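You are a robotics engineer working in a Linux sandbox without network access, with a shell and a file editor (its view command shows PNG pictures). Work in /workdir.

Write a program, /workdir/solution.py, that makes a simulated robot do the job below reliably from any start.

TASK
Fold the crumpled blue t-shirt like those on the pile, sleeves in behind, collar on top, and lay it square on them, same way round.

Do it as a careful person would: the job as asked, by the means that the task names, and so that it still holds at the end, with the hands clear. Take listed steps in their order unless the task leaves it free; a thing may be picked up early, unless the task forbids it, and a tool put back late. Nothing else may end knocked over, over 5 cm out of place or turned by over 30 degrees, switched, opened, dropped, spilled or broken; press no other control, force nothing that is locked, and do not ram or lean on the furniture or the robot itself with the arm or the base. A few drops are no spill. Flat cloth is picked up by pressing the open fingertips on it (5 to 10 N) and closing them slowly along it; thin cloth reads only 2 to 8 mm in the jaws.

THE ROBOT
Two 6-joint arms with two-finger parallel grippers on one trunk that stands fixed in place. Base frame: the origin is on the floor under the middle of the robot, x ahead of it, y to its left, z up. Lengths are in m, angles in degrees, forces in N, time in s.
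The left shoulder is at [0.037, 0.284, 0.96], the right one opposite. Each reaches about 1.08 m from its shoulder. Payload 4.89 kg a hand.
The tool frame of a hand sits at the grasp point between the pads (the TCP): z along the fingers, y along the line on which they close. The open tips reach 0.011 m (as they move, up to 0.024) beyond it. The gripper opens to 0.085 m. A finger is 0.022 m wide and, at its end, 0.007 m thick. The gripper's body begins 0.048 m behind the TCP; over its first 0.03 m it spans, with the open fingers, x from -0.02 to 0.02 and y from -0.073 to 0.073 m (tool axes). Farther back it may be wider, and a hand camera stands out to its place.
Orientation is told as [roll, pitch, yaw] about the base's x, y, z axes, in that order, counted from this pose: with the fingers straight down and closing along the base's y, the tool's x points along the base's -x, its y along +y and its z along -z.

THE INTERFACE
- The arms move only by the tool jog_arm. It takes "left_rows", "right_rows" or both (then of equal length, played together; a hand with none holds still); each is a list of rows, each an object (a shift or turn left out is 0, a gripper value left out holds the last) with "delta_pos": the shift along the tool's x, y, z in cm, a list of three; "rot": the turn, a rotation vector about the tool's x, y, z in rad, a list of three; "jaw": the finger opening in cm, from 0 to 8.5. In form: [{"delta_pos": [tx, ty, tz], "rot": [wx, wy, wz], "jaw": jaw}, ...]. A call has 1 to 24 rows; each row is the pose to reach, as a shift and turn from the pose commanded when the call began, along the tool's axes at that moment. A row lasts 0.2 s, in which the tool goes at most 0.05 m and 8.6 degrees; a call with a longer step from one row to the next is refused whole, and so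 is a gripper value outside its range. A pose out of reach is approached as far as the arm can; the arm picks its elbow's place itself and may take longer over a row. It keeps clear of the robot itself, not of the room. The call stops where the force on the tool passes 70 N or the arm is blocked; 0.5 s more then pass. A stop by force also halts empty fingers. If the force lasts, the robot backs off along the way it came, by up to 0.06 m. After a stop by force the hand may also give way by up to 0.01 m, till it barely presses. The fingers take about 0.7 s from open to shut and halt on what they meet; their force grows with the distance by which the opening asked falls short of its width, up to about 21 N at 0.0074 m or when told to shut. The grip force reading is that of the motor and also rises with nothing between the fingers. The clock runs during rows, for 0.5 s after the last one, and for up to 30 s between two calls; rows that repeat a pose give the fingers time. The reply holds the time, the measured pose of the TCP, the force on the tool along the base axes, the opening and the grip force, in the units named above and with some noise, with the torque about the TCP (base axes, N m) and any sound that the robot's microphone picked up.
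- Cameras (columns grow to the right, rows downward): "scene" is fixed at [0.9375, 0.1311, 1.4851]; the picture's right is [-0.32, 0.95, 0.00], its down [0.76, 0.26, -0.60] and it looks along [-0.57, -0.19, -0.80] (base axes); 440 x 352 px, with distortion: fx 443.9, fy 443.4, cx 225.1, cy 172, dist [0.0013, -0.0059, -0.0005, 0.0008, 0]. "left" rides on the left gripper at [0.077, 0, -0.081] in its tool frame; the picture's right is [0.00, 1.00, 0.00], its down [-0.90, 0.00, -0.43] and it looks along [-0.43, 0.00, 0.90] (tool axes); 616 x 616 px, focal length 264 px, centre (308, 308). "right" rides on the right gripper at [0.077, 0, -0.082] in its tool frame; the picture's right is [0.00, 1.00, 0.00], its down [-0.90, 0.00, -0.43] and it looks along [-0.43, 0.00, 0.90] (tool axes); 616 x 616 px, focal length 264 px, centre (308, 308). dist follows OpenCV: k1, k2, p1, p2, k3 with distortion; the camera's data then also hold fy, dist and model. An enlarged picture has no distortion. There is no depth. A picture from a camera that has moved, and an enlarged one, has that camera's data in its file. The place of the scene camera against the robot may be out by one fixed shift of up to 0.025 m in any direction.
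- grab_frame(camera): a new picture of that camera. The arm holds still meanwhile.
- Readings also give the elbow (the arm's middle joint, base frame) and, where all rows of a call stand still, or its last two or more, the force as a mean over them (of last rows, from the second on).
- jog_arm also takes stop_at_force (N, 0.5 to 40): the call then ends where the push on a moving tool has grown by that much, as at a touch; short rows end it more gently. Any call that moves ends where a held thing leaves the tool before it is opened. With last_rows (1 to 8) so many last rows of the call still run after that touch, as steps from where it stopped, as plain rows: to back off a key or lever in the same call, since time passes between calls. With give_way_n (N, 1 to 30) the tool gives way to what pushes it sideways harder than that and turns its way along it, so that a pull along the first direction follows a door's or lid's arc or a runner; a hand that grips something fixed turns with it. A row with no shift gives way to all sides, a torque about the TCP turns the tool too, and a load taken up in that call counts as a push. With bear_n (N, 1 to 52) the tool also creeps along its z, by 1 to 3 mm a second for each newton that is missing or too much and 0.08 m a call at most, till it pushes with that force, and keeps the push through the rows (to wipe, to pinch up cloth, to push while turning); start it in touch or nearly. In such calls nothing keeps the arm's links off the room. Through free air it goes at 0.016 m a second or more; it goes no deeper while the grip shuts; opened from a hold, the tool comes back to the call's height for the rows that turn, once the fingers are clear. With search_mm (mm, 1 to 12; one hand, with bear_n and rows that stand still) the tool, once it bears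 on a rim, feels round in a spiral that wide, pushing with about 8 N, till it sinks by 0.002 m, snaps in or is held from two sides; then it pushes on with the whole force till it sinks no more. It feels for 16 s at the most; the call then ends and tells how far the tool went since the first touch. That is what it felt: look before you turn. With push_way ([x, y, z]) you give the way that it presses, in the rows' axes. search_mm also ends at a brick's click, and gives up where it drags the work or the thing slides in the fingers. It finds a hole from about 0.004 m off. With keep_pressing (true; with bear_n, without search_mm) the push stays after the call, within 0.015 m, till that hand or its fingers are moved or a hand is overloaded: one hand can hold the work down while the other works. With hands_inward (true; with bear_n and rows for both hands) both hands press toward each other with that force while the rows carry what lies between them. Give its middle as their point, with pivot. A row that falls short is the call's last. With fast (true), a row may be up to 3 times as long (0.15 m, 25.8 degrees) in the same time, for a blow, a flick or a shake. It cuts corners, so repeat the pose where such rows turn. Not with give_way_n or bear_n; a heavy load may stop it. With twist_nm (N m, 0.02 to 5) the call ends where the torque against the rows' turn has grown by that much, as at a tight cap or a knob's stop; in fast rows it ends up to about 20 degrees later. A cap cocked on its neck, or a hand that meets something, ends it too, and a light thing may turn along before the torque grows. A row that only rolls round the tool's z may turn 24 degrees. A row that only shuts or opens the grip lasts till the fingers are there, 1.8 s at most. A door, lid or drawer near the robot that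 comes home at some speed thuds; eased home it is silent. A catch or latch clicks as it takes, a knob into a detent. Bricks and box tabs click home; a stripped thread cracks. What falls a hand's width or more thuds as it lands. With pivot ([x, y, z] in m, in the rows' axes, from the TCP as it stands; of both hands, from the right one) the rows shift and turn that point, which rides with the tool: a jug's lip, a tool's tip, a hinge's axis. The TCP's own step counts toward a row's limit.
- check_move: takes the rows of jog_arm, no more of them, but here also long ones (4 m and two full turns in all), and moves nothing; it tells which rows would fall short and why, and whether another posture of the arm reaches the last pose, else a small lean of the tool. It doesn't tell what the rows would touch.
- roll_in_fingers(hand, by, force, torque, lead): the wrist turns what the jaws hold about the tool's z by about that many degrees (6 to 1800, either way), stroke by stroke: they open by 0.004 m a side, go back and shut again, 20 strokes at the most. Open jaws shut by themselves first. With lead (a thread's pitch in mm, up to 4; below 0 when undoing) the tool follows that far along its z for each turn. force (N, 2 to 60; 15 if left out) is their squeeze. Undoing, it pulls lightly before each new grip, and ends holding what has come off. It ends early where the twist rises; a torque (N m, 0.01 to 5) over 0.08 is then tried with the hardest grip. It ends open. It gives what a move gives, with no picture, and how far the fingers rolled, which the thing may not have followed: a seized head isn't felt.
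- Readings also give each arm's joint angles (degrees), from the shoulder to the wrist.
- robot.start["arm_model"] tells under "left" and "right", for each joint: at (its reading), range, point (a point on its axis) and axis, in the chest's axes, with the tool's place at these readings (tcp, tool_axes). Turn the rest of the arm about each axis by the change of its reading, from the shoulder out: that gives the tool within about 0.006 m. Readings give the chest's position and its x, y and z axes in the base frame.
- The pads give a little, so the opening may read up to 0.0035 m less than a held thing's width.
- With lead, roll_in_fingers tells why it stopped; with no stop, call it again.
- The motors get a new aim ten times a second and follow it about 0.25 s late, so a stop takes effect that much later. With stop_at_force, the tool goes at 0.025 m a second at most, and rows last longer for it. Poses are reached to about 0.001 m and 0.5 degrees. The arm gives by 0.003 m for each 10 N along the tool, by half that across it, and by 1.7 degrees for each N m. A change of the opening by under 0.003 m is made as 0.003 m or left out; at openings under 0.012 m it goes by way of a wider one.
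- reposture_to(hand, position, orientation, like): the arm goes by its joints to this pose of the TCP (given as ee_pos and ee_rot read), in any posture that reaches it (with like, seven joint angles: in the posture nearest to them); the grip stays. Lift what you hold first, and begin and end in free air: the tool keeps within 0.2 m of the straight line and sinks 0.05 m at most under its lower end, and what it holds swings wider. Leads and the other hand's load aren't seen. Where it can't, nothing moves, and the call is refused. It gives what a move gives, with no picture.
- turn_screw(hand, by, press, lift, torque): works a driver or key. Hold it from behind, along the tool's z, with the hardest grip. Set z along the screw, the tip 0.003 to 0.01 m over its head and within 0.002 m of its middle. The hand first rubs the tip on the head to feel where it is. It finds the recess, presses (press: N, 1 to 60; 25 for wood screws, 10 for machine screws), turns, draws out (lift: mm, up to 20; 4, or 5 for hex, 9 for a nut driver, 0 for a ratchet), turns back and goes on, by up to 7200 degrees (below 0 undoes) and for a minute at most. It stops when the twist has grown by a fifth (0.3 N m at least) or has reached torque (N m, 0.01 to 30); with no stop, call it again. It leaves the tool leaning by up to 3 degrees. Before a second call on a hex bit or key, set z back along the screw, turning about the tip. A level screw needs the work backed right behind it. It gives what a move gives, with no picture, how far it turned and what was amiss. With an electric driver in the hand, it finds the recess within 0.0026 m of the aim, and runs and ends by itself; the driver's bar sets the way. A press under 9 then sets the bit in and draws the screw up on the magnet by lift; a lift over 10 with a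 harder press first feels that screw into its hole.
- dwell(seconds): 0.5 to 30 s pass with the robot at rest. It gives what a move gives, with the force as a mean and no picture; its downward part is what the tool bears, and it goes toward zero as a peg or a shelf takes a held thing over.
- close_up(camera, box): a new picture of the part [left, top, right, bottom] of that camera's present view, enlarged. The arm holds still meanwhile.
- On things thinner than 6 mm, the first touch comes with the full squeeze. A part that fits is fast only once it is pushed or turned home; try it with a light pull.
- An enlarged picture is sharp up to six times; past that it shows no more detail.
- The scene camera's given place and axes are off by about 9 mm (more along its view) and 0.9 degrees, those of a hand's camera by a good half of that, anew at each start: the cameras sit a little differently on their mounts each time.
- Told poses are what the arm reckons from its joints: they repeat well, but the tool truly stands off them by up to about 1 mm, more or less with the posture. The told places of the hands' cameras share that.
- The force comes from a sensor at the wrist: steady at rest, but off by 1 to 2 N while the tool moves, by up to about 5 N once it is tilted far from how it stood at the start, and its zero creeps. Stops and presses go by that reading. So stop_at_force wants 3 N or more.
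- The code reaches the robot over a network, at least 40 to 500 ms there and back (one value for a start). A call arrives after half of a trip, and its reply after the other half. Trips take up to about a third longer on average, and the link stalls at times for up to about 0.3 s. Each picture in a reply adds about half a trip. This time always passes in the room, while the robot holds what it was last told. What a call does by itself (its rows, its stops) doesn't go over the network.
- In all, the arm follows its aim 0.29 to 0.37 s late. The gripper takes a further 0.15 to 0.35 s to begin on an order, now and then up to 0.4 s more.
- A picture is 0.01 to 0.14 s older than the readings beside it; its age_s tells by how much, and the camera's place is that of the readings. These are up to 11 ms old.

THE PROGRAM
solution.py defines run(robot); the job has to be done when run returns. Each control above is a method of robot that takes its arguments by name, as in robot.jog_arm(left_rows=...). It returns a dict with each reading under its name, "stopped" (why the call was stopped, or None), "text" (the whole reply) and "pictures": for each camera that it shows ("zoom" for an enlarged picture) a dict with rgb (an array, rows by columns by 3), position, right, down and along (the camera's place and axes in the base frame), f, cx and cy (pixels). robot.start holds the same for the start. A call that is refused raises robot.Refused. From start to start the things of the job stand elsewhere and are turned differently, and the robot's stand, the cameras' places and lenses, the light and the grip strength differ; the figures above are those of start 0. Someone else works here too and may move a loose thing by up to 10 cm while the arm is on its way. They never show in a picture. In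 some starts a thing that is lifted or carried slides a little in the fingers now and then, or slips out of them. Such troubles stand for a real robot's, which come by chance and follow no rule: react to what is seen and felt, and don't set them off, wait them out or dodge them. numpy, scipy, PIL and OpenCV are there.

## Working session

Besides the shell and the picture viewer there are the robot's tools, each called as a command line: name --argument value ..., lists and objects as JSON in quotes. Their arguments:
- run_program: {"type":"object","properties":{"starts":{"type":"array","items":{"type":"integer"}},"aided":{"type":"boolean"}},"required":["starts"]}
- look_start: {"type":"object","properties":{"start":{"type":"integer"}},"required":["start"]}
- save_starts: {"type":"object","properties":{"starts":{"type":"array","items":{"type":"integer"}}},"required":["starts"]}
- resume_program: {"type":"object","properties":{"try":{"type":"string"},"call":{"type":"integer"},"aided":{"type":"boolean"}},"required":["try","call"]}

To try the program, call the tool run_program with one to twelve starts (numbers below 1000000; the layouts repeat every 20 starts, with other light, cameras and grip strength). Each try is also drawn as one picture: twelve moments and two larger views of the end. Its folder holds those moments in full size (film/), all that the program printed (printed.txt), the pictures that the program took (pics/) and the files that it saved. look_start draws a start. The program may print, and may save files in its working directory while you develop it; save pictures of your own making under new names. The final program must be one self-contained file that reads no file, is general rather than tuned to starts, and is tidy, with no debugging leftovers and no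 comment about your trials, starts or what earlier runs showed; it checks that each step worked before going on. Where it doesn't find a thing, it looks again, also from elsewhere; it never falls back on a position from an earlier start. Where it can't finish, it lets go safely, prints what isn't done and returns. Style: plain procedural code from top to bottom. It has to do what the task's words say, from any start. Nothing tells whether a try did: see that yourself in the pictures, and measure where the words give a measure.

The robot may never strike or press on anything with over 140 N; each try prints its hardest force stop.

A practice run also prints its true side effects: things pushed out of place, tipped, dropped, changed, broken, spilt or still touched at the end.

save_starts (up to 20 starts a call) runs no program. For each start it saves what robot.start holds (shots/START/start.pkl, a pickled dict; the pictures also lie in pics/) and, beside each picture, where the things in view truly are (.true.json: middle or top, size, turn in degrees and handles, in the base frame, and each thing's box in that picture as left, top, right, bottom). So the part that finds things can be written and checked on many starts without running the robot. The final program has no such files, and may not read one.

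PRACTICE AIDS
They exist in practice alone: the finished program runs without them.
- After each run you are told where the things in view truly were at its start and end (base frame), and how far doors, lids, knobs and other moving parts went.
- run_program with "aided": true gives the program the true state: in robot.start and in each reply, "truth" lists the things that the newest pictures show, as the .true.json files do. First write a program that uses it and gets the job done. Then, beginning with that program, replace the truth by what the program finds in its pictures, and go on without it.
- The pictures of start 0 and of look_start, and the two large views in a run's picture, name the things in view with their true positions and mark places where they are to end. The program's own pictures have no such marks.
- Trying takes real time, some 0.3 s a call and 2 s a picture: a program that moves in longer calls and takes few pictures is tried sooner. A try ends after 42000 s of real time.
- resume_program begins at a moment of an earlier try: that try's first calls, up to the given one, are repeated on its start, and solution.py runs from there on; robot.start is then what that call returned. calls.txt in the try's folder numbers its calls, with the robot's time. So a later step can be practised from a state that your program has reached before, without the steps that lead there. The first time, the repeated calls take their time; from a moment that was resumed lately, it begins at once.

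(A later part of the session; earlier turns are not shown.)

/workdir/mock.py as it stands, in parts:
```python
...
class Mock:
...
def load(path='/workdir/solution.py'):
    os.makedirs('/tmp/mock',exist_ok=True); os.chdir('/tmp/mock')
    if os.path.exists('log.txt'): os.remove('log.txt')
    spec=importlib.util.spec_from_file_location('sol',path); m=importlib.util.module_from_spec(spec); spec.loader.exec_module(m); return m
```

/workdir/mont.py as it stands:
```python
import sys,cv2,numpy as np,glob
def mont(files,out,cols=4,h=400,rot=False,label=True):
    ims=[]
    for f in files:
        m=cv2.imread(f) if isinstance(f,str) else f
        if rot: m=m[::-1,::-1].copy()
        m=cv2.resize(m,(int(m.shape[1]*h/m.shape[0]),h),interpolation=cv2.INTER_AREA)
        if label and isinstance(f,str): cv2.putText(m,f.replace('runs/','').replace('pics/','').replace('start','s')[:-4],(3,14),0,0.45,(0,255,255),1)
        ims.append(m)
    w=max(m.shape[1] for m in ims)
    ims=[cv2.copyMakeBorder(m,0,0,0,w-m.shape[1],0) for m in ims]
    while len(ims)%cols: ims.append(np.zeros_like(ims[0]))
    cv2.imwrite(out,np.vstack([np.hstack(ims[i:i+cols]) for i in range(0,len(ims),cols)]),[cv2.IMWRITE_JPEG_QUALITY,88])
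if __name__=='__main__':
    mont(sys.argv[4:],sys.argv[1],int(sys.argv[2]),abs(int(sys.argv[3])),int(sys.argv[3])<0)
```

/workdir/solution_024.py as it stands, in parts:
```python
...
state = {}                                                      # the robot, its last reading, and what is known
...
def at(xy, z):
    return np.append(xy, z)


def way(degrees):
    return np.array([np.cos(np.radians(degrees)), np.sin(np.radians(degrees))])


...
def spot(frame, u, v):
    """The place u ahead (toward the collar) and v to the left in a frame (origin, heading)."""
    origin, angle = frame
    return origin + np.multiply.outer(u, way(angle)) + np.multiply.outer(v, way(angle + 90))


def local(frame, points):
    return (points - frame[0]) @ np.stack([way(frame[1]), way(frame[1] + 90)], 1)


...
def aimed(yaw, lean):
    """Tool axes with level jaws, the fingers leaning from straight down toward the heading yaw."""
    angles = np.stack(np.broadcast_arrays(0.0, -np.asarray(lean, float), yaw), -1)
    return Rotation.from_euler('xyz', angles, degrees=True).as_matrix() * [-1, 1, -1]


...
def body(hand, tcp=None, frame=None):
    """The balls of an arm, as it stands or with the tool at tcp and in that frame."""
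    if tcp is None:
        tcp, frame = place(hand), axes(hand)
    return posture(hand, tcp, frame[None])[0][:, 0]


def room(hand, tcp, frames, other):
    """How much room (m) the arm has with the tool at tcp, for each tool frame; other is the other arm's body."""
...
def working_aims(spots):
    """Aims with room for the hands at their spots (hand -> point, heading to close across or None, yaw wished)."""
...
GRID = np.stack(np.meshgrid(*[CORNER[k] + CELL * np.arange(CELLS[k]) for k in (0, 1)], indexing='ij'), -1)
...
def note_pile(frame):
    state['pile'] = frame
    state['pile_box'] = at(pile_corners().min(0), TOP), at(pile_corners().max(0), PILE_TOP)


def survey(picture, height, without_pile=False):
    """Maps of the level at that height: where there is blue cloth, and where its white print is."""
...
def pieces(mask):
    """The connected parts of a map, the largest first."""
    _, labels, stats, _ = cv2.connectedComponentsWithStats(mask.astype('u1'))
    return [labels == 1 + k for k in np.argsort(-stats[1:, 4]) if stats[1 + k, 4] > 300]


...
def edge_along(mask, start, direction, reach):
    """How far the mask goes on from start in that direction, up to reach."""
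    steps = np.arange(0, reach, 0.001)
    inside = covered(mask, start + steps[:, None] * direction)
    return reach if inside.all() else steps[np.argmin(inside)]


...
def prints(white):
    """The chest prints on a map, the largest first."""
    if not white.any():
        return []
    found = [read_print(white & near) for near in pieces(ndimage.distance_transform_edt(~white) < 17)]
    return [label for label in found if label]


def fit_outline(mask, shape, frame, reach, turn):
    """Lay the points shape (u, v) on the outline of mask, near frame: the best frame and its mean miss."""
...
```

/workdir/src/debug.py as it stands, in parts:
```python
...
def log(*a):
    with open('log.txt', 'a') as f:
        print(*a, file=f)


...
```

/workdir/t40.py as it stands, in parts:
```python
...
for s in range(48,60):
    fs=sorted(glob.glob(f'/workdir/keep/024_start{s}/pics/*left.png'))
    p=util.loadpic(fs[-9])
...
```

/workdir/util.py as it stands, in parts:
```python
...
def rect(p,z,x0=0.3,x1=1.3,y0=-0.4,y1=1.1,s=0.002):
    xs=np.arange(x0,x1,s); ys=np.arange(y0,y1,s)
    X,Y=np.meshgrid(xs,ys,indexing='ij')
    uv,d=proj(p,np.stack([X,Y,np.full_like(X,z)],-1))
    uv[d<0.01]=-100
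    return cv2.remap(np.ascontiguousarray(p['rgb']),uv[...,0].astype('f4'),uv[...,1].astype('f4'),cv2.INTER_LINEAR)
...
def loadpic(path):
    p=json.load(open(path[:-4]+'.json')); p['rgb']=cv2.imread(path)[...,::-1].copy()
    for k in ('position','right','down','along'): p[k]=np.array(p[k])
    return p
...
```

View /workdir/v/a.jpg

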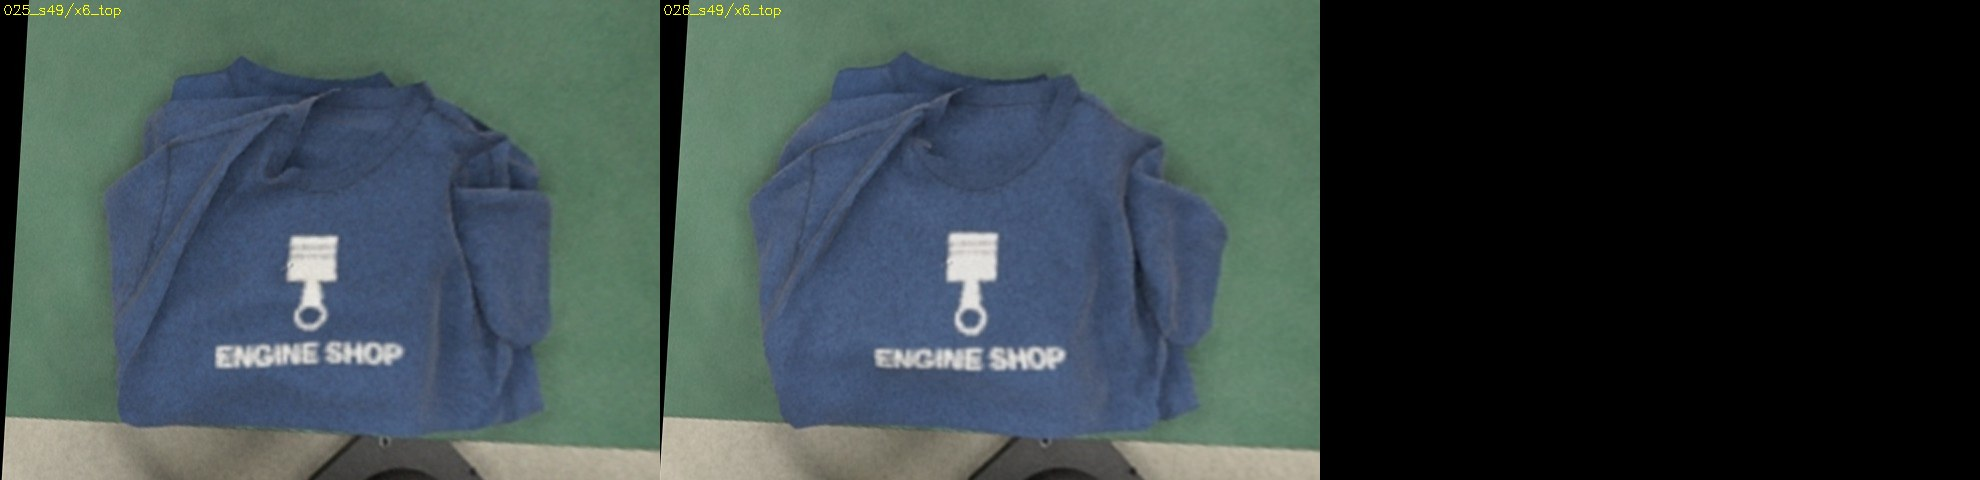

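```bash
cd /workdir && cat > enh.py <<'EOF'
"""python3 enh.py out cols h z x0 x1 y0 y1 files : contrast-enhanced plan views"""
import sys, util, cv2, numpy as np, mont
a=sys.argv; out=[]
for f in a[9:]:
    im=util.rect(util.loadpic(f),float(a[4]),*map(float,a[5:9]),0.0009)[::-1,::-1].astype('f4')
    g=np.log(cv2.GaussianBlur(im.mean(2),(0,0),1.2)+4)
    d=g-cv2.GaussianBlur(g,(0,0),25)
    o=cv2.cvtColor(np.clip(128+600*d,0,255).astype('u1'),cv2.COLOR_GRAY2BGR)
    cv2.putText(o,f.replace('keep/','').replace('pics/','').replace('start','s')[:-4],(30,18),0,0.6,(0,0,255),2)
    out.append(o)
mont.mont(out,a[1],int(a[2]),int(a[3]))
EOF
fs=""; for s in 49 50 54 52 51 57 55 53 56; do fs="$fs $(ls keep/024_start$s/pics/*left.png | tail -7 | head -1)"; done; python3 enh.py v/a.jpg 3 540 0.76 0.39 0.87 0.02 0.60 $fs
```

```text
(no output)
```

View /workdir/v/a.jpg

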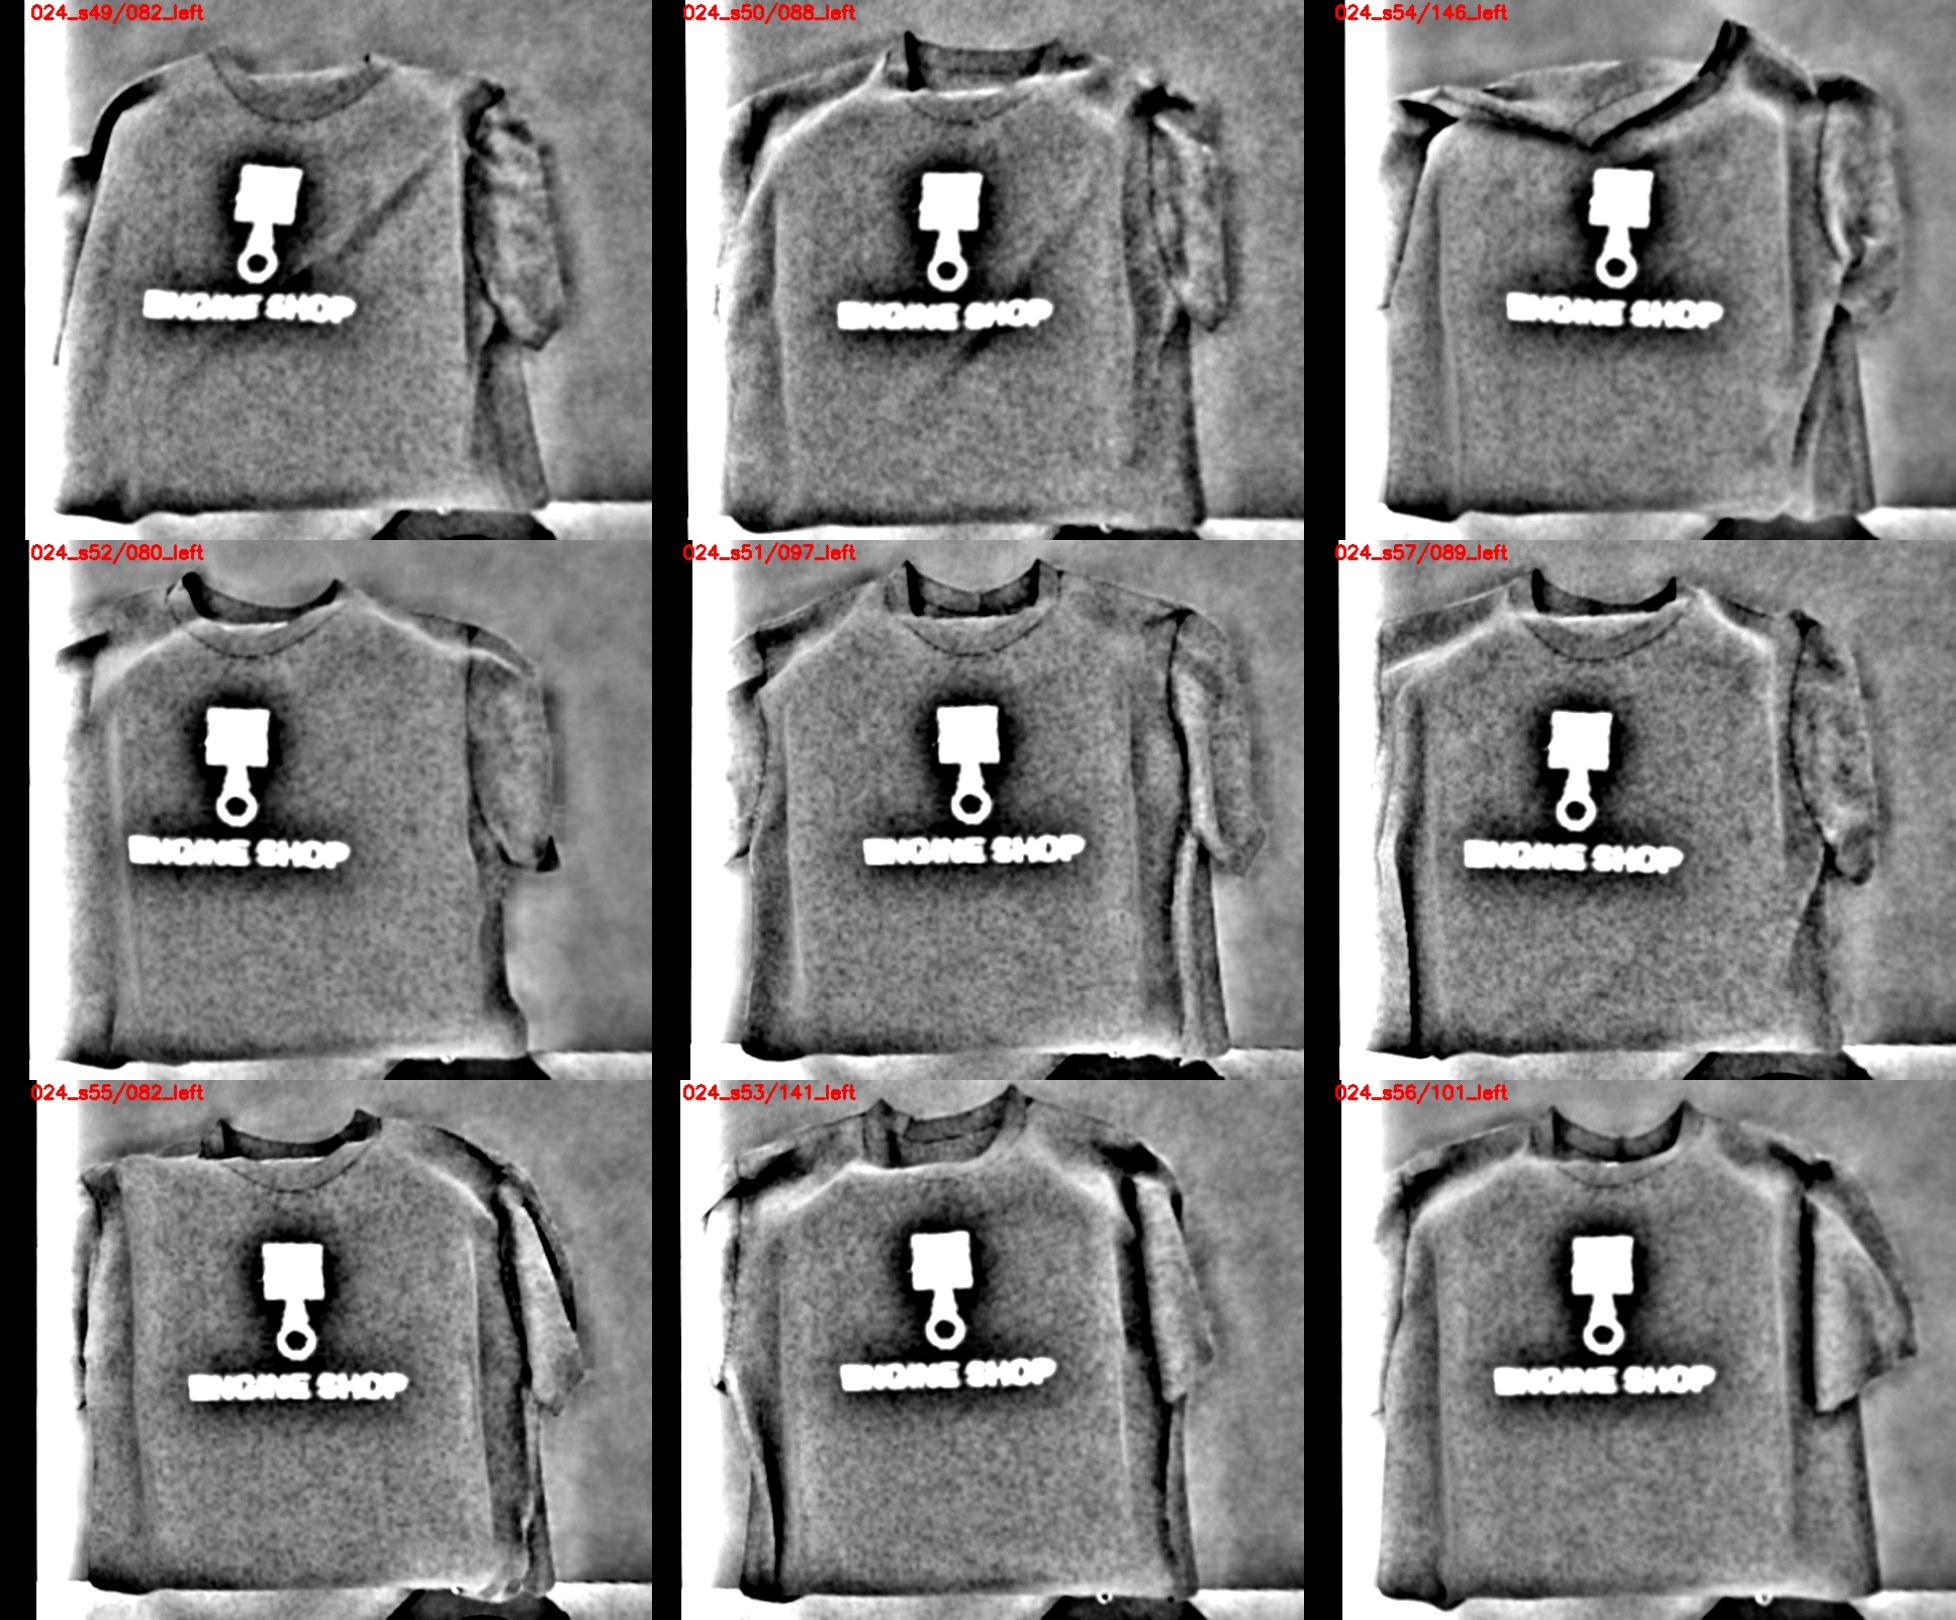

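```bash
cd /workdir && sed -n 47,61p runs/024_start49/calls.txt | tr '\n' ';'; echo; sed -n 50,66p runs/024_start50/calls.txt | tr '\n' ';'; echo; sed -n 98,114p runs/024_start54/calls.txt | tr '\n' ';'; python3 mont.py v/a.jpg 3 520 runs/024_start49/film/0[567]*.png; cat mock.py | head -90
```

```text
47 112.6 s grab_frame;48 115.7 s jog_arm;49 117.4 s jog_arm;50 120.6 s jog_arm;51 122.2 s jog_arm;52 123.3 s jog_arm;53 127.4 s jog_arm;54 131.0 s jog_arm;55 136.1 s jog_arm;56 141.1 s jog_arm;57 143.6 s jog_arm;58 145.0 s jog_arm;59 148.7 s jog_arm;60 152.6 s jog_arm;61 152.9 s grab_frame;
50 121.2 s grab_frame;51 124.1 s jog_arm;52 125.7 s jog_arm;53 129.3 s jog_arm;54 135.1 s jog_arm;55 137.5 s jog_arm;56 139.3 s jog_arm;57 140.4 s jog_arm;58 144.5 s jog_arm;59 148.7 s jog_arm;60 153.6 s jog_arm;61 159.2 s jog_arm;62 162.6 s jog_arm;63 164.0 s jog_arm;64 166.7 s jog_arm;65 170.6 s jog_arm;66 170.8 s grab_frame;
98 259.6 s grab_frame;99 262.5 s jog_arm;100 264.2 s jog_arm;101 267.7 s jog_arm;102 273.6 s jog_arm;103 275.5 s jog_arm;104 277.0 s jog_arm;105 278.1 s jog_arm;106 282.1 s jog_arm;107 286.6 s jog_arm;108 291.0 s jog_arm;109 296.7 s jog_arm;110 300.0 s jog_arm;111 301.3 s jog_arm;112 304.0 s jog_arm;113 307.8 s jog_arm;114 308.0 s grab_frame;"""Kinematic stand-in for the robot: checks row limits, reach and clearances, draws flat polygons."""
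import numpy as np, cv2, pickle, sys, os, importlib.util, time
from scipy.spatial.transform import Rotation as Rot
import kin
def aimof(f):
    y=np.arctan2(f[1,1],f[0,1])-np.pi/2
    return '(%d,%d)'%(round((np.degrees(y)+180)%360-180),round(np.degrees(np.arctan2(f[0,2]*np.cos(y)+f[1,2]*np.sin(y),-f[2,2]))))
class Refused(Exception): pass
class Mock:
    Refused=Refused
    def __init__(s,i=0,scene=None,verbose=True):
        s.start=pickle.load(open(f'/workdir/shots/{i}/start.pkl','rb'))
        s.p={h:np.array(s.start[h+'_ee_pos']) for h in ('left','right')}
        s.R={h:kin.rpy(*s.start[h+'_ee_rot']) for h in s.p}
        s.w={h:0.085 for h in s.p}; s.t=0; s.n=0; s.scene=scene; s.verbose=verbose; s.truth=None; s.j={}; s.cpu=time.process_time(); s.think=0
    def reply(s,stopped=None):
        r={'stopped':stopped,'text':'','time_s':round(s.t,1),'pictures':{}}
        for h in s.p:
            r[h+'_ee_pos']=s.p[h].round(4).tolist()
            r[h+'_ee_rot']=Rot.from_matrix(s.R[h]@kin.DOWN).as_euler('xyz',degrees=True).round(1).tolist()
            r[h+'_force']=[0,0,0]; r[h+'_gripper_width']=s.w[h]; r[h+'_gripper_force']=20
        if s.truth: r['truth']=s.truth(s)
        s.cpu=time.process_time()
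        return r
    def jog_arm(s,left_rows=None,right_rows=None,fast=False,stop_at_force=None,**kw):
        s.think+=time.process_time()-s.cpu
        s.n+=1; rows={h:r for h,r in (('left',left_rows),('right',right_rows)) if r}
        n={len(r) for r in rows.values()}; assert len(n)==1; n=n.pop(); assert 1<=n<=24
        if stop_at_force==3: n=int(n*0.55+0.5)
        lost=None
        if getattr(s,'slip',None):
            import inspect
            names=[f.function for f in inspect.stack()]
            if s.slip[0] in names and 'pinch' not in names and 'find_front' not in names:
                s.sn=getattr(s,'sn',0)+1
                if s.sn>=int(s.slip[1]) and s.w[s.slip[2]]<0.01: lost=s.slip[2]; n=max(1,n//2); s.slip=None
        p0,R0=dict(s.p),dict(s.R); worst={}; k=3 if fast else 1
        def w(name,v,i):
            if name not in worst or v<worst[name][0]: worst[name]=(v,i)
        for i in range(n):
            for h,r in rows.items():
                p=p0[h]+R0[h]@np.array(r[i].get('delta_pos',[0,0,0]))/100; R=R0[h]@Rot.from_rotvec(r[i].get('rot',[0,0,0])).as_matrix()
                if np.linalg.norm(p-s.p[h])>0.05*k or np.degrees(Rot.from_matrix(R@s.R[h].T).magnitude())>8.6*k: raise Refused(f'row {i} too far')
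                s.p[h],s.R[h]=p,R
                if 'jaw' in r[i]: assert 0<=r[i]['jaw']<=8.5; s.w[h]=max(0.0045,r[i]['jaw']/100)
            K={h:kin.ik(h,s.p[h],s.R[h]) for h in s.p}
            for h in rows:
                q=K[h]
                if q is None: w(h+' inner',-1,i); continue
                w(h+' reach',0.816-q['L']+0.012,i)
                if 'caps' not in q: continue
                w(h+' panel',kin.panel(q),i); w(h+' table',kin.table(q)+0.01,i)
                w(h+' stand',kin.boxdist(q['caps'][2:6],np.array([-0.2,-0.6,0]),np.array([0.17,0.6,0.8]))-0.02,i)
                w(h+' sing',(q['sing']-0.2)/4,i); w(h+' j7',(175-abs(q['j'][6]))/300,i); w(h+' j4',(164-q['j'][3])/300,i)
                if h in s.j: w(h+' jump',(45*k-abs(q['j']-s.j[h]).max())/300,i)
                s.j[h]=q['j']
            if all(q and 'caps' in q for q in K.values()): w('arms',kin.armdist(K['left'],K['right'])-0.01,i)
        s.t+=0.2*n+0.9+(1.2 if n==1 else 0)+(0.8 if stop_at_force else 0)
        bad={a:(round(float(v),3),i) for a,(v,i) in worst.items() if v<0.014}
        if s.verbose or bad: print(s.n,'t=%.0f'%s.t,n,*[f'{h[0]}{s.p[h].round(2)}{aimof(s.R[h])}' for h in rows],'BAD '+str(bad) if bad else '')
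        if lost: return s.reply(f'What the {lost} hand held has left the tool')
        return s.reply('as much as was asked' if stop_at_force else None)
    def dwell(s,seconds): s.n+=1; s.t+=seconds; return s.reply()
    def picture(s,camera,box=None):
        s.n+=1; s.t+=0.4
        if camera=='scene': return {'pictures':{'scene':s.start['pictures']['scene']},'text':'','stopped':None}
        R=s.R[camera]; pic={'position':s.p[camera]+R@[0.077,0,-0.081],'right':R@[0,1,0],'down':R@[-0.9025,0,-0.4307],'along':R@[-0.4307,0,0.9025],'f':263.7,'cx':308.,'cy':308.}
        if box is not None:
            z=616/max(box[2]-box[0],box[3]-box[1]); pic.update(f=263.7*z,cx=(308-box[0])*z,cy=(308-box[1])*z)
        u,v=np.meshgrid(np.arange(616),np.arange(616))
        d=pic['along']+((u-pic['cx'])/pic['f'])[...,None]*pic['right']+((v-pic['cy'])/pic['f'])[...,None]*pic['down']
        im=np.zeros((616,616,3),'u1'); im[:]=(150,145,130)
        def paint(poly,z,col):
            t=(z-pic['position'][2])/d[...,2]; P=pic['position'][:2]+d[...,:2]*t[...,None]
            m=np.zeros((1400,1600),'u1'); cv2.fillPoly(m,[((np.array(poly)[:,::-1]+[0.4,0])*1000).astype('i4')],1)
            k=cv2.remap(m,((P[...,1]+0.4)*1000).astype('f4'),(P[...,0]*1000).astype('f4'),cv2.INTER_NEAREST)
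            im[(k>0)&(t>0)]=col
        paint([(0.41,-0.2),(1.21,-0.2),(1.21,1),(0.41,1)],0.74,(90,120,97))
        for item in s.scene(s): paint(*item)
        pic['rgb']=im; s.cpu=time.process_time()
        return {'pictures':{'zoom' if box is not None else camera:pic},'text':'','stopped':None}
    def grab_frame(s,camera): return s.picture(camera)
    def close_up(s,camera,box): return s.picture(camera,box)
    def check_move(s,**kw): return {'text':''}
BLUE=(60,78,105)
def load(path='/workdir/solution.py'):
    os.makedirs('/tmp/mock',exist_ok=True); os.chdir('/tmp/mock')
    if os.path.exists('log.txt'): os.remove('log.txt')
    spec=importlib.util.spec_from_file_location('sol',path); m=importlib.util.module_from_spec(spec); spec.loader.exec_module(m); return m
```

View /workdir/v/a.jpg

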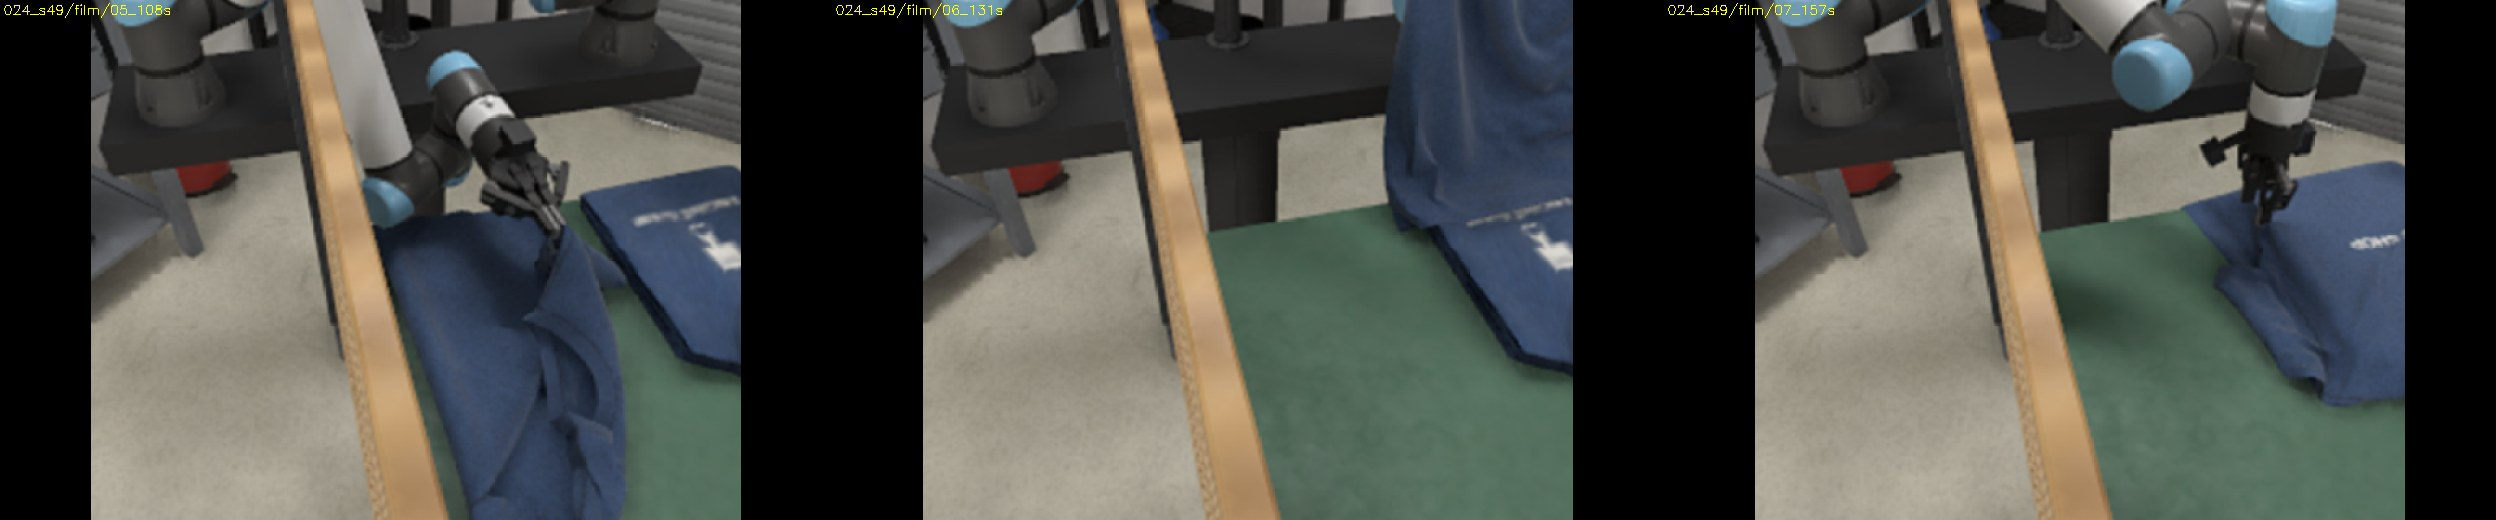

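```bash
cd /workdir && cat > t43.py <<'EOF'
import mock,util,glob,numpy as np,sys,cv2,mont
from scipy import ndimage
m=mock.load('/workdir/solution_024.py')
out=[]
for s in (49,50,54,51,52,55,48,53,56,57,58,59):
    fs=sorted(glob.glob(f'/workdir/keep/024_start{s}/pics/*left.png'))
    def pile(f):
        cloth,white=m.survey(util.loadpic(f),m.PILE_TOP)
        f=[m.fit_outline(cloth,m.FOLDED,l['frame'],0.015,4) for l in m.prints(white)][0][0]; m.note_pile((m.spot(f,m.MIDDLE,0),f[1]))
    pile(fs[-11])
    cloth=m.pieces(m.survey(util.loadpic(fs[-12]),m.TOP+.006,True)[0])[0]
    frame = m.fit_outline(cloth, m.YOKE, (np.array([0.675, -0.02]), 48.0), 0.08, 10)[0]
    frame, miss = m.fit_outline(cloth, m.SHOULDERS, frame, 0.01, 3)
    inner, outward = m.spot(frame, 0.14, np.array([0.19, -0.138])), (m.way(frame[1]), m.way(frame[1] - 30))
    near,far=[p + (m.edge_along(cloth, p, o, 0.103) - 0.018) * o for p, o in zip(inner, outward)]
    pile(fs[-9]); pic=util.loadpic(fs[-8])
    c2=m.pieces(m.survey(pic,m.TOP+.006,True)[0])[0]
    rim = m.GRID[np.abs(m.CELL * ndimage.distance_transform_edt(c2) - 0.017) < m.CELL]
    p=rim[np.linalg.norm(rim - far, axis=1).argmin()]
    print(s,round(miss,4),round(frame[1],1),m.local(frame,near).round(3),m.local(frame,far).round(3),(p-far).round(3))
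    x0,x1,y0,y1,k=0.72,1.05,-0.17,0.2,0.0007
    im=util.rect(pic,0.746,x0,x1,y0,y1,k)[::-1,::-1,::-1].astype('f4'); im=np.clip((im-25)*2,0,255).astype('u1').copy()
    for q,c in ((far,(0,255,255)),(p,(0,0,255))): cv2.circle(im,(int((y1-q[1])/k),int((x1-q[0])/k)),5,c,2)
    cv2.putText(im,str(s),(10,25),0,0.9,(0,0,255),2); out.append(im)
mont.mont(out,'/workdir/v/a.jpg',4,450)
EOF
python3 -W ignore t43.py
```

```text
49 0.0026 50.0 [0.2  0.19] [ 0.208 -0.178] [-0.023 -0.024]
50 0.0033 50.6 [0.199 0.19 ] [ 0.207 -0.176] [-0.017 -0.033]
54 0.0033 48.1 [0.199 0.19 ] [ 0.204 -0.175] [-0.015 -0.016]
51 0.0025 49.8 [0.2  0.19] [ 0.207 -0.177] [-0.008 -0.003]
52 0.0032 49.8 [0.199 0.19 ] [ 0.207 -0.177] [-0.014 -0.009]
55 0.0024 51.6 [0.198 0.19 ] [ 0.208 -0.177] [-0.024 -0.035]
48 0.0039 54.2 [0.189 0.19 ] [ 0.197 -0.171] [-0.013 -0.008]
53 0.0026 51.1 [0.199 0.19 ] [ 0.206 -0.176] [-0.006 -0.013]
56 0.0026 53.8 [0.199 0.19 ] [ 0.206 -0.176] [-0.007 -0.006]
57 0.0031 51.2 [0.198 0.19 ] [ 0.21  -0.179] [-0.013 -0.013]
58 0.0049 51.1 [0.199 0.19 ] [ 0.201 -0.173] [-0.009 -0.01 ]
59 0.0037 52.8 [0.2  0.19] [ 0.199 -0.172] [-0.015 -0.014]
```

View /workdir/v/a.jpg

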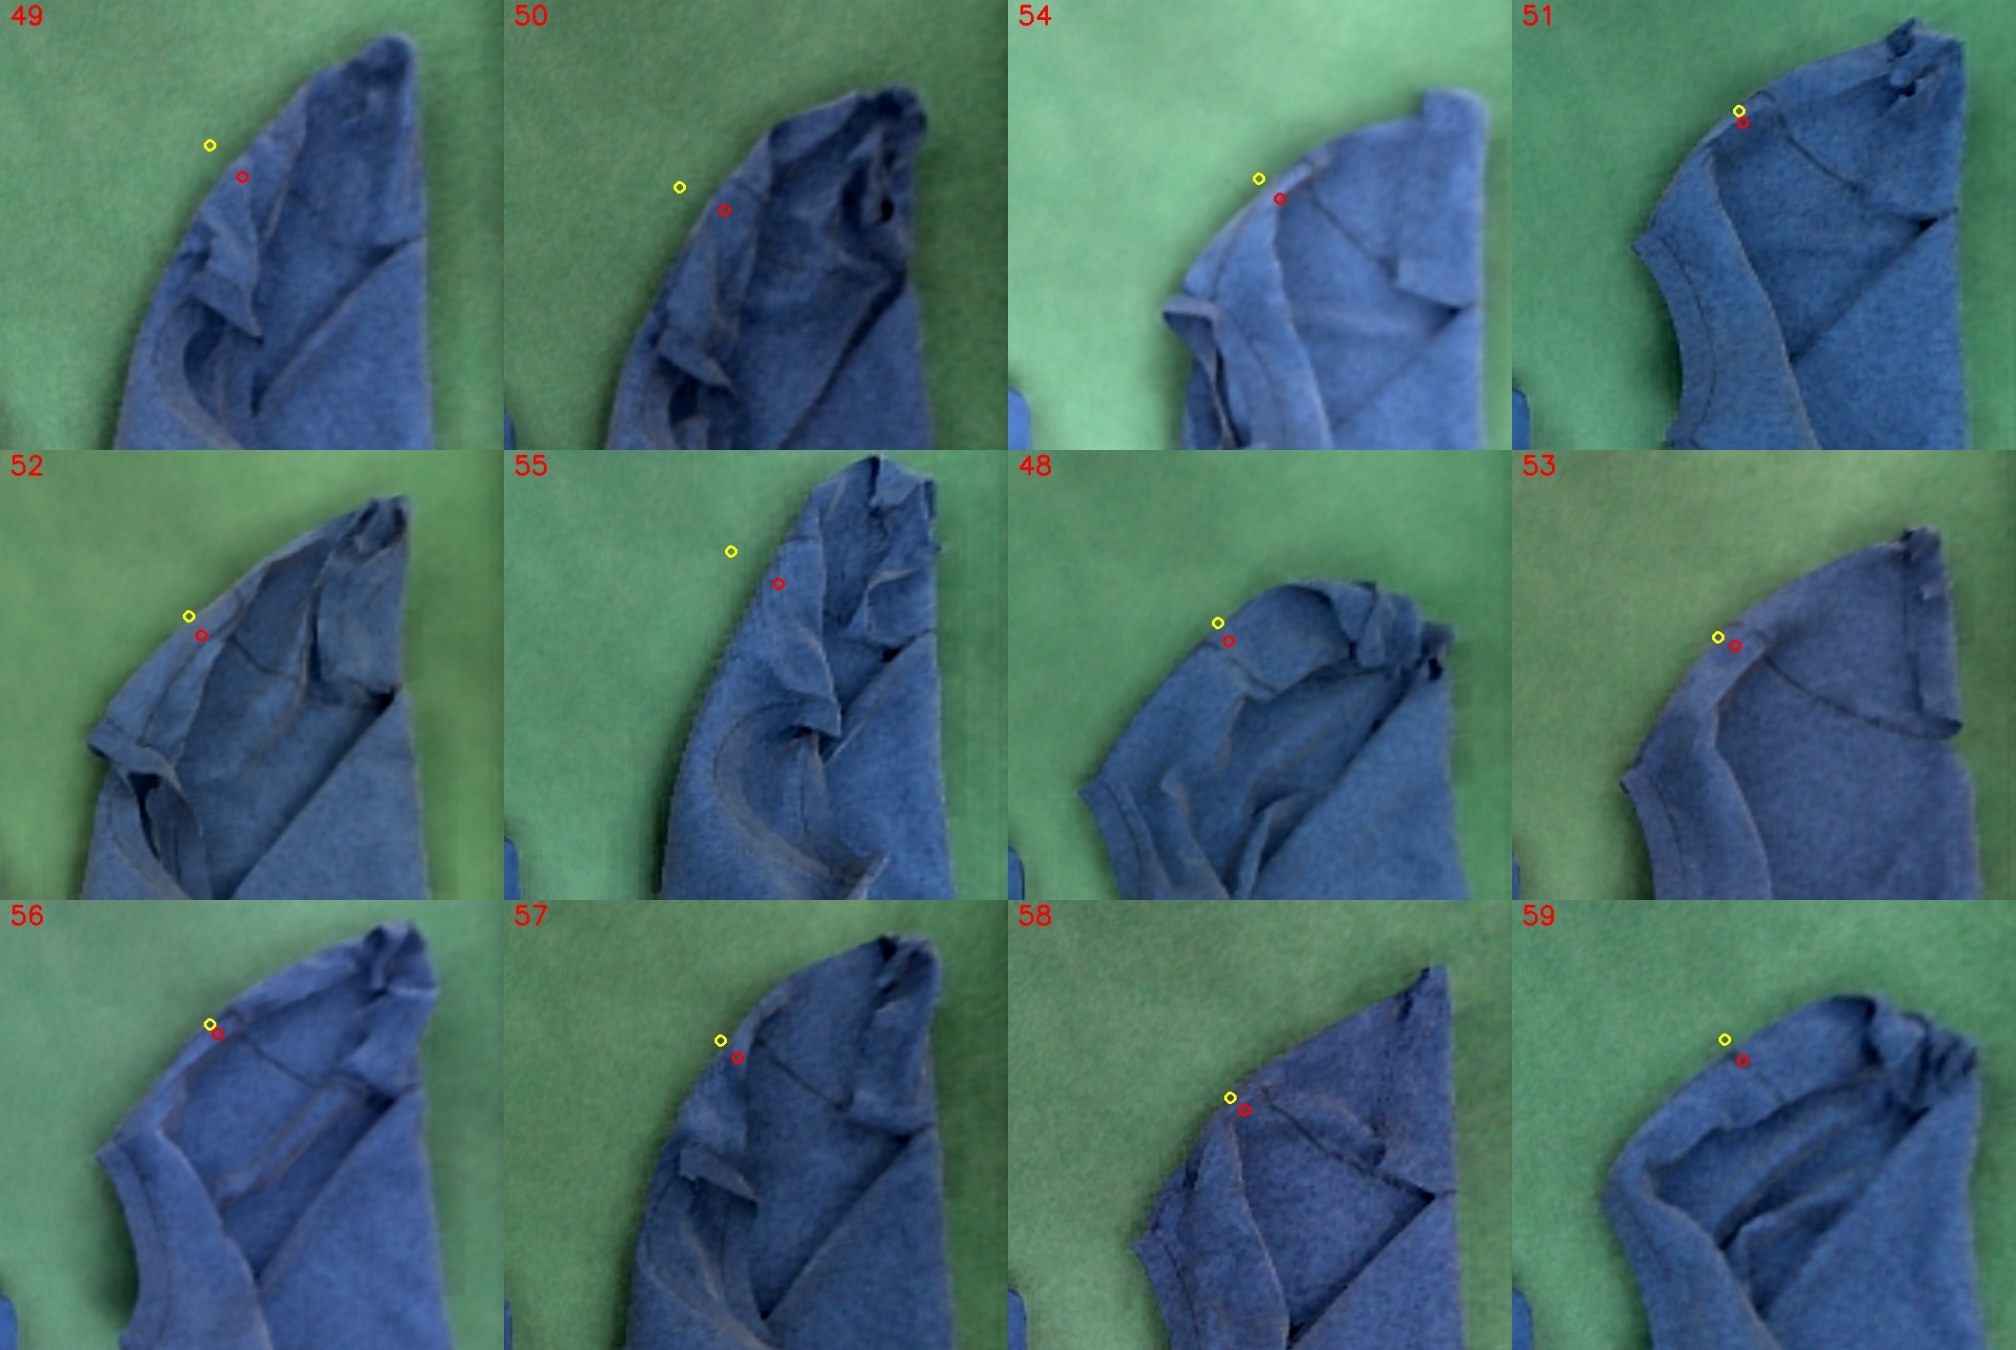

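```bash
cd /workdir && cat > t44.py <<'EOF'
import mock,numpy as np,sys
m=mock.load('/workdir/solution_024.py')
r=mock.Mock(3,lambda s:[],verbose=False)
m.state.update(reading=r.start); m.note_pile((np.array([0.606,0.325]),2.5))
for far,angle in (((0.94,0.045),50),((0.905,0.05),50),((0.97,0.03),50),((0.92,0.0),48)):
    far=np.array(far); o=far-m.spot((np.zeros(2),angle),0.207,-0.177); fr=(o,angle)
    near=m.spot(fr,0.2,0.19); cp=m.spot(fr,0.278,-0.074); d=np.linalg.norm(cp-near)
    print('far',far,'near',near.round(3),'cp',cp.round(3),round(d,3))
    for z in (0.85,0.895):
        print(' z',z,' dy:',*['%18.2f'%y for y in (0,0.03,0.06,0.09,0.12)])
        for dx in (0.335,0.31,0.285,0.26):
            row=[]
            for dy in (0,0.03,0.06,0.09,0.12):
                aside=m.at(far+[-dx,dy],z)
                try:
                    A=m.working_aims({'left': (m.at(far, m.TOP + 0.025), angle + 105, -40), 'right': (aside, None, 0)})
                    rm=min(m.room('right',aside,m.aimed(*A['right'])[None],m.body('left',m.at(far,m.TOP+0.025+l),m.aimed(*A['left'])))[0] for l in (0,0.06))
                    tip=aside+m.TIP*m.aimed(*A['right'])[:,2]
                    row.append('%3d e%3d %3d,%3d/%3d,%2d'%(1000*rm,1000*(np.linalg.norm(tip-m.at(cp,m.TOP))-d),*A['left'],*A['right']))
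                except m.Failed: row.append('-'.ljust(23))
            print('  %.3f'%dx,' | '.join(row))
EOF
python3 -W ignore t44.py
```

```text
far [0.94  0.045] near [0.654 0.276] cp [0.907 0.166] 0.275
 z 0.85  dy:               0.00               0.03               0.06               0.09               0.12
  0.335  32 e 45 -30, 20/  0,70 |  30 e 35 -30, 20/ 10,70 |  29 e 28 -30, 20/ 20,70 |  28 e 25 -30, 20/ 30,70 |  28 e 25 -30, 20/ 30,70
  0.310  32 e 24 -30, 20/  0,70 |  30 e 12 -30, 20/ 10,70 |  30 e  5 -30, 30/ 10,70 |  29 e  1 -30, 30/ 20,70 |  28 e  1 -30, 20/ 30,70
  0.285  32 e  3 -30, 20/  0,70 |  32 e -8 -30, 30/  0,70 |  30 e-17 -30, 30/ 10,70 |  29 e-21 -30, 20/ 20,70 |  29 e-22 -30, 30/ 20,70
  0.260  34 e-14 -30, 30/-10,70 |  32 e-29 -40, 30/  0,70 |  28 e-39 -30, 20/ 10,70 |  30 e-44 -50, 30/ 10,70 |  26 e-45 -50, 30/ 20,70
 z 0.895  dy:               0.00               0.03               0.06               0.09               0.12
  0.335  29 e 63 -30, 20/  0,80 |  29 e 53 -30, 20/ 10,80 |  36 e 46 -30, 30/ 20,70 |  28 e 44 -30, 20/ 30,80 |  28 e 44 -30, 20/ 30,80
  0.310  29 e 43 -30, 20/  0,80 |  29 e 32 -30, 20/ 10,80 |  28 e 25 -30, 20/ 20,80 |  28 e 21 -30, 30/ 20,80 |  28 e 22 -30, 20/ 30,80
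  0.285  29 e 24 -30, 20/  0,80 |  28 e 12 -30, 20/ 10,80 |  29 e  4 -50, 30/ 10,80 |  28 e  0 -30, 20/ 20,80 |  28 e  0 -50, 30/ 20,80
  0.260  30 e  7 -40, 30/-10,80 |  29 e -6 -50, 30/  0,80 |  27 e-15 -40, 20/ 10,80 |  22 e-19 -30, 20/ 20,80 |  24 e-20 -60, 30/ 20,80
far [0.905 0.05 ] near [0.619 0.281] cp [0.872 0.171] 0.275
 z 0.85  dy:               0.00               0.03               0.06               0.09               0.12
  0.335  33 e 45 -30, 10/  0,70 |  31 e 35 -30, 10/ 10,70 |  42 e 28 -30, 20/ 20,60 |  37 e 26 -30, 20/ 30,60 |  35 e 27 -30, 20/ 40,60
  0.310  33 e 24 -30, 10/  0,70 |  42 e 13 -30, 20/ 10,60 |  38 e  5 -30, 20/ 20,60 |  34 e  2 -30, 20/ 30,60 |  31 e  0 -30, 20/ 10,70
  0.285  32 e  3 -30, 10/  0,70 |  39 e -8 -30, 20/ 10,60 |  34 e-16 -30, 20/  0,70 |  31 e-22 -30, 20/ 10,70 |  39 e-21 -30, 20/ 30,60
  0.260  32 e-16 -30, 10/  0,70 |  37 e-27 -30, 20/-10,70 |  33 e-38 -30, 20/  0,70 |  37 e-44 -30, 20/ 20,60 |  31 e-46 -30, 20/ 10,70
 z 0.895  dy:               0.00               0.03               0.06               0.09               0.12
  0.335  31 e 61 -30, 10/ 10,70 |  59 e 52 -30, 20/ 10,70 |  48 e 46 -30, 20/ 20,70 |  39 e 43 -30, 20/ 30,70 |  33 e 45 -30, 20/ 40,70
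  0.310  53 e 42 -30, 20/  0,70 |  52 e 31 -30, 20/ 10,70 |  43 e 24 -30, 20/ 20,70 |  36 e 21 -30, 20/ 30,70 |  38 e 21 -30, 30/ 30,70
  0.285  51 e 22 -30, 20/  0,70 |  46 e 11 -30, 20/ 10,70 |  36 e  3 -30, 20/ 20,70 |  29 e  0 -30, 20/ 10,80 |  41 e  0 -30, 20/ 30,70
  0.260  40 e  4 -30, 20/  0,70 |  34 e -8 -40, 20/ 10,70 |  29 e-14 -40, 20/  0,80 |  32 e-21 -40, 20/ 20,70 |  30 e-20 -30, 20/ 30,70
far [0.97 0.03] near [0.684 0.261] cp [0.937 0.151] 0.275
 z 0.85  dy:               0.00               0.03               0.06               0.09               0.12
  0.335  32 e 45 -30, 30/  0,70 |  32 e 35 -40, 40/  0,70 |  30 e 28 -40, 40/ 10,70 |  29 e 24 -30, 40/ 20,70 |  22 e 25 -30, 30/ 30,70
  0.310  35 e 26 -40, 40/-10,70 |  32 e 13 -40, 40/  0,70 |  30 e  5 -40, 40/ 10,70 |  23 e  1 -30, 30/ 20,70 |  27 e  0 -40, 40/ 20,70
  0.285  30 e  5 -40, 40/-10,70 |  27 e -8 -40, 40/  0,70 |  20 e-17 -30, 30/ 10,70 |  27 e-22 -50, 40/ 10,70 |  20 e-22 -50, 40/ 20,70
  0.260  25 e-12 -40, 40/-20,70 |  21 e-27 -40, 40/-10,70 |  23 e-38 -50, 40/  0,70 |  19 e-44 -40, 30/ 10,70 |  14 e-45 -30, 30/ 20,70
 z 0.895  dy:               0.00               0.03               0.06               0.09               0.12
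  0.335  29 e 63 -40, 30/  0,80 |  28 e 53 -30, 30/ 10,80 |  29 e 46 -40, 40/ 10,80 |  28 e 43 -30, 40/ 20,80 |  24 e 44 -30, 30/ 30,80
  0.310  26 e 43 -30, 30/  0,80 |  29 e 33 -40, 40/  0,80 |  28 e 25 -40, 40/ 10,80 |  24 e 21 -40, 30/ 20,80 |  28 e 21 -50, 40/ 20,80
  0.285  28 e 25 -40, 40/-10,80 |  27 e 13 -40, 40/  0,80 |  23 e  4 -40, 30/ 10,80 |  18 e  0 -50, 40/ 10,80 |  22 e  0 -60, 40/ 20,80
  0.260  19 e  7 -40, 40/-10,80 |  17 e -6 -40, 30/  0,80 |  14 e -5 -70, 40/-70,30 |  18 e-20 -60, 40/ 10,80 |   1 e-17 -70, 40/-40,20
far [0.92 0.  ] near [0.643 0.24 ] cp [0.891 0.122] 0.275
 z 0.85  dy:               0.00               0.03               0.06               0.09               0.12
  0.335  37 e 51 -30, 30/-10,70 |  33 e 39 -30, 20/  0,70 |  30 e 32 -30, 20/ 10,70 |  31 e 27 -30, 30/ 10,70 |  29 e 27 -30, 30/ 20,70
  0.310  36 e 30 -30, 30/-10,70 |  32 e 17 -30, 20/  0,70 |  33 e  9 -30, 30/  0,70 |  30 e  4 -30, 30/ 10,70 |  29 e  4 -30, 30/ 20,70
  0.285  35 e  9 -30, 30/-10,70 |  32 e -4 -30, 20/  0,70 |  32 e-12 -30, 30/  0,70 |  30 e-18 -30, 30/ 10,70 |  29 e-18 -30, 30/ 20,70
  0.260  34 e -8 -30, 30/-20,70 |  35 e-23 -40, 30/-10,70 |  32 e-34 -50, 30/  0,70 |  30 e-40 -30, 20/ 10,70 |  30 e-42 -50, 30/ 10,70
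 z 0.895  dy:               0.00               0.03               0.06               0.09               0.12
  0.335  31 e 69 -30, 30/-10,80 |  29 e 58 -30, 20/  0,80 |  29 e 50 -30, 20/ 10,80 |  28 e 47 -30, 20/ 20,80 |  28 e 46 -30, 30/ 20,80
  0.310  30 e 49 -30, 30/-10,80 |  29 e 37 -40, 20/  0,80 |  29 e 29 -30, 20/ 10,80 |  29 e 25 -30, 30/ 10,80 |  28 e 24 -30, 30/ 20,80
  0.285  30 e 29 -30, 30/-10,80 |  29 e 16 -40, 20/  0,80 |  28 e  8 -30, 20/ 10,80 |  29 e  3 -50, 30/ 10,80 |  28 e  3 -50, 30/ 20,80
  0.260  32 e 13 -40, 30/-20,80 |  26 e -2 -30, 20/  0,80 |  29 e-11 -60, 30/  0,80 |  28 e-16 -60, 30/ 10,80 |  24 e-17 -30, 20/ 20,80
```

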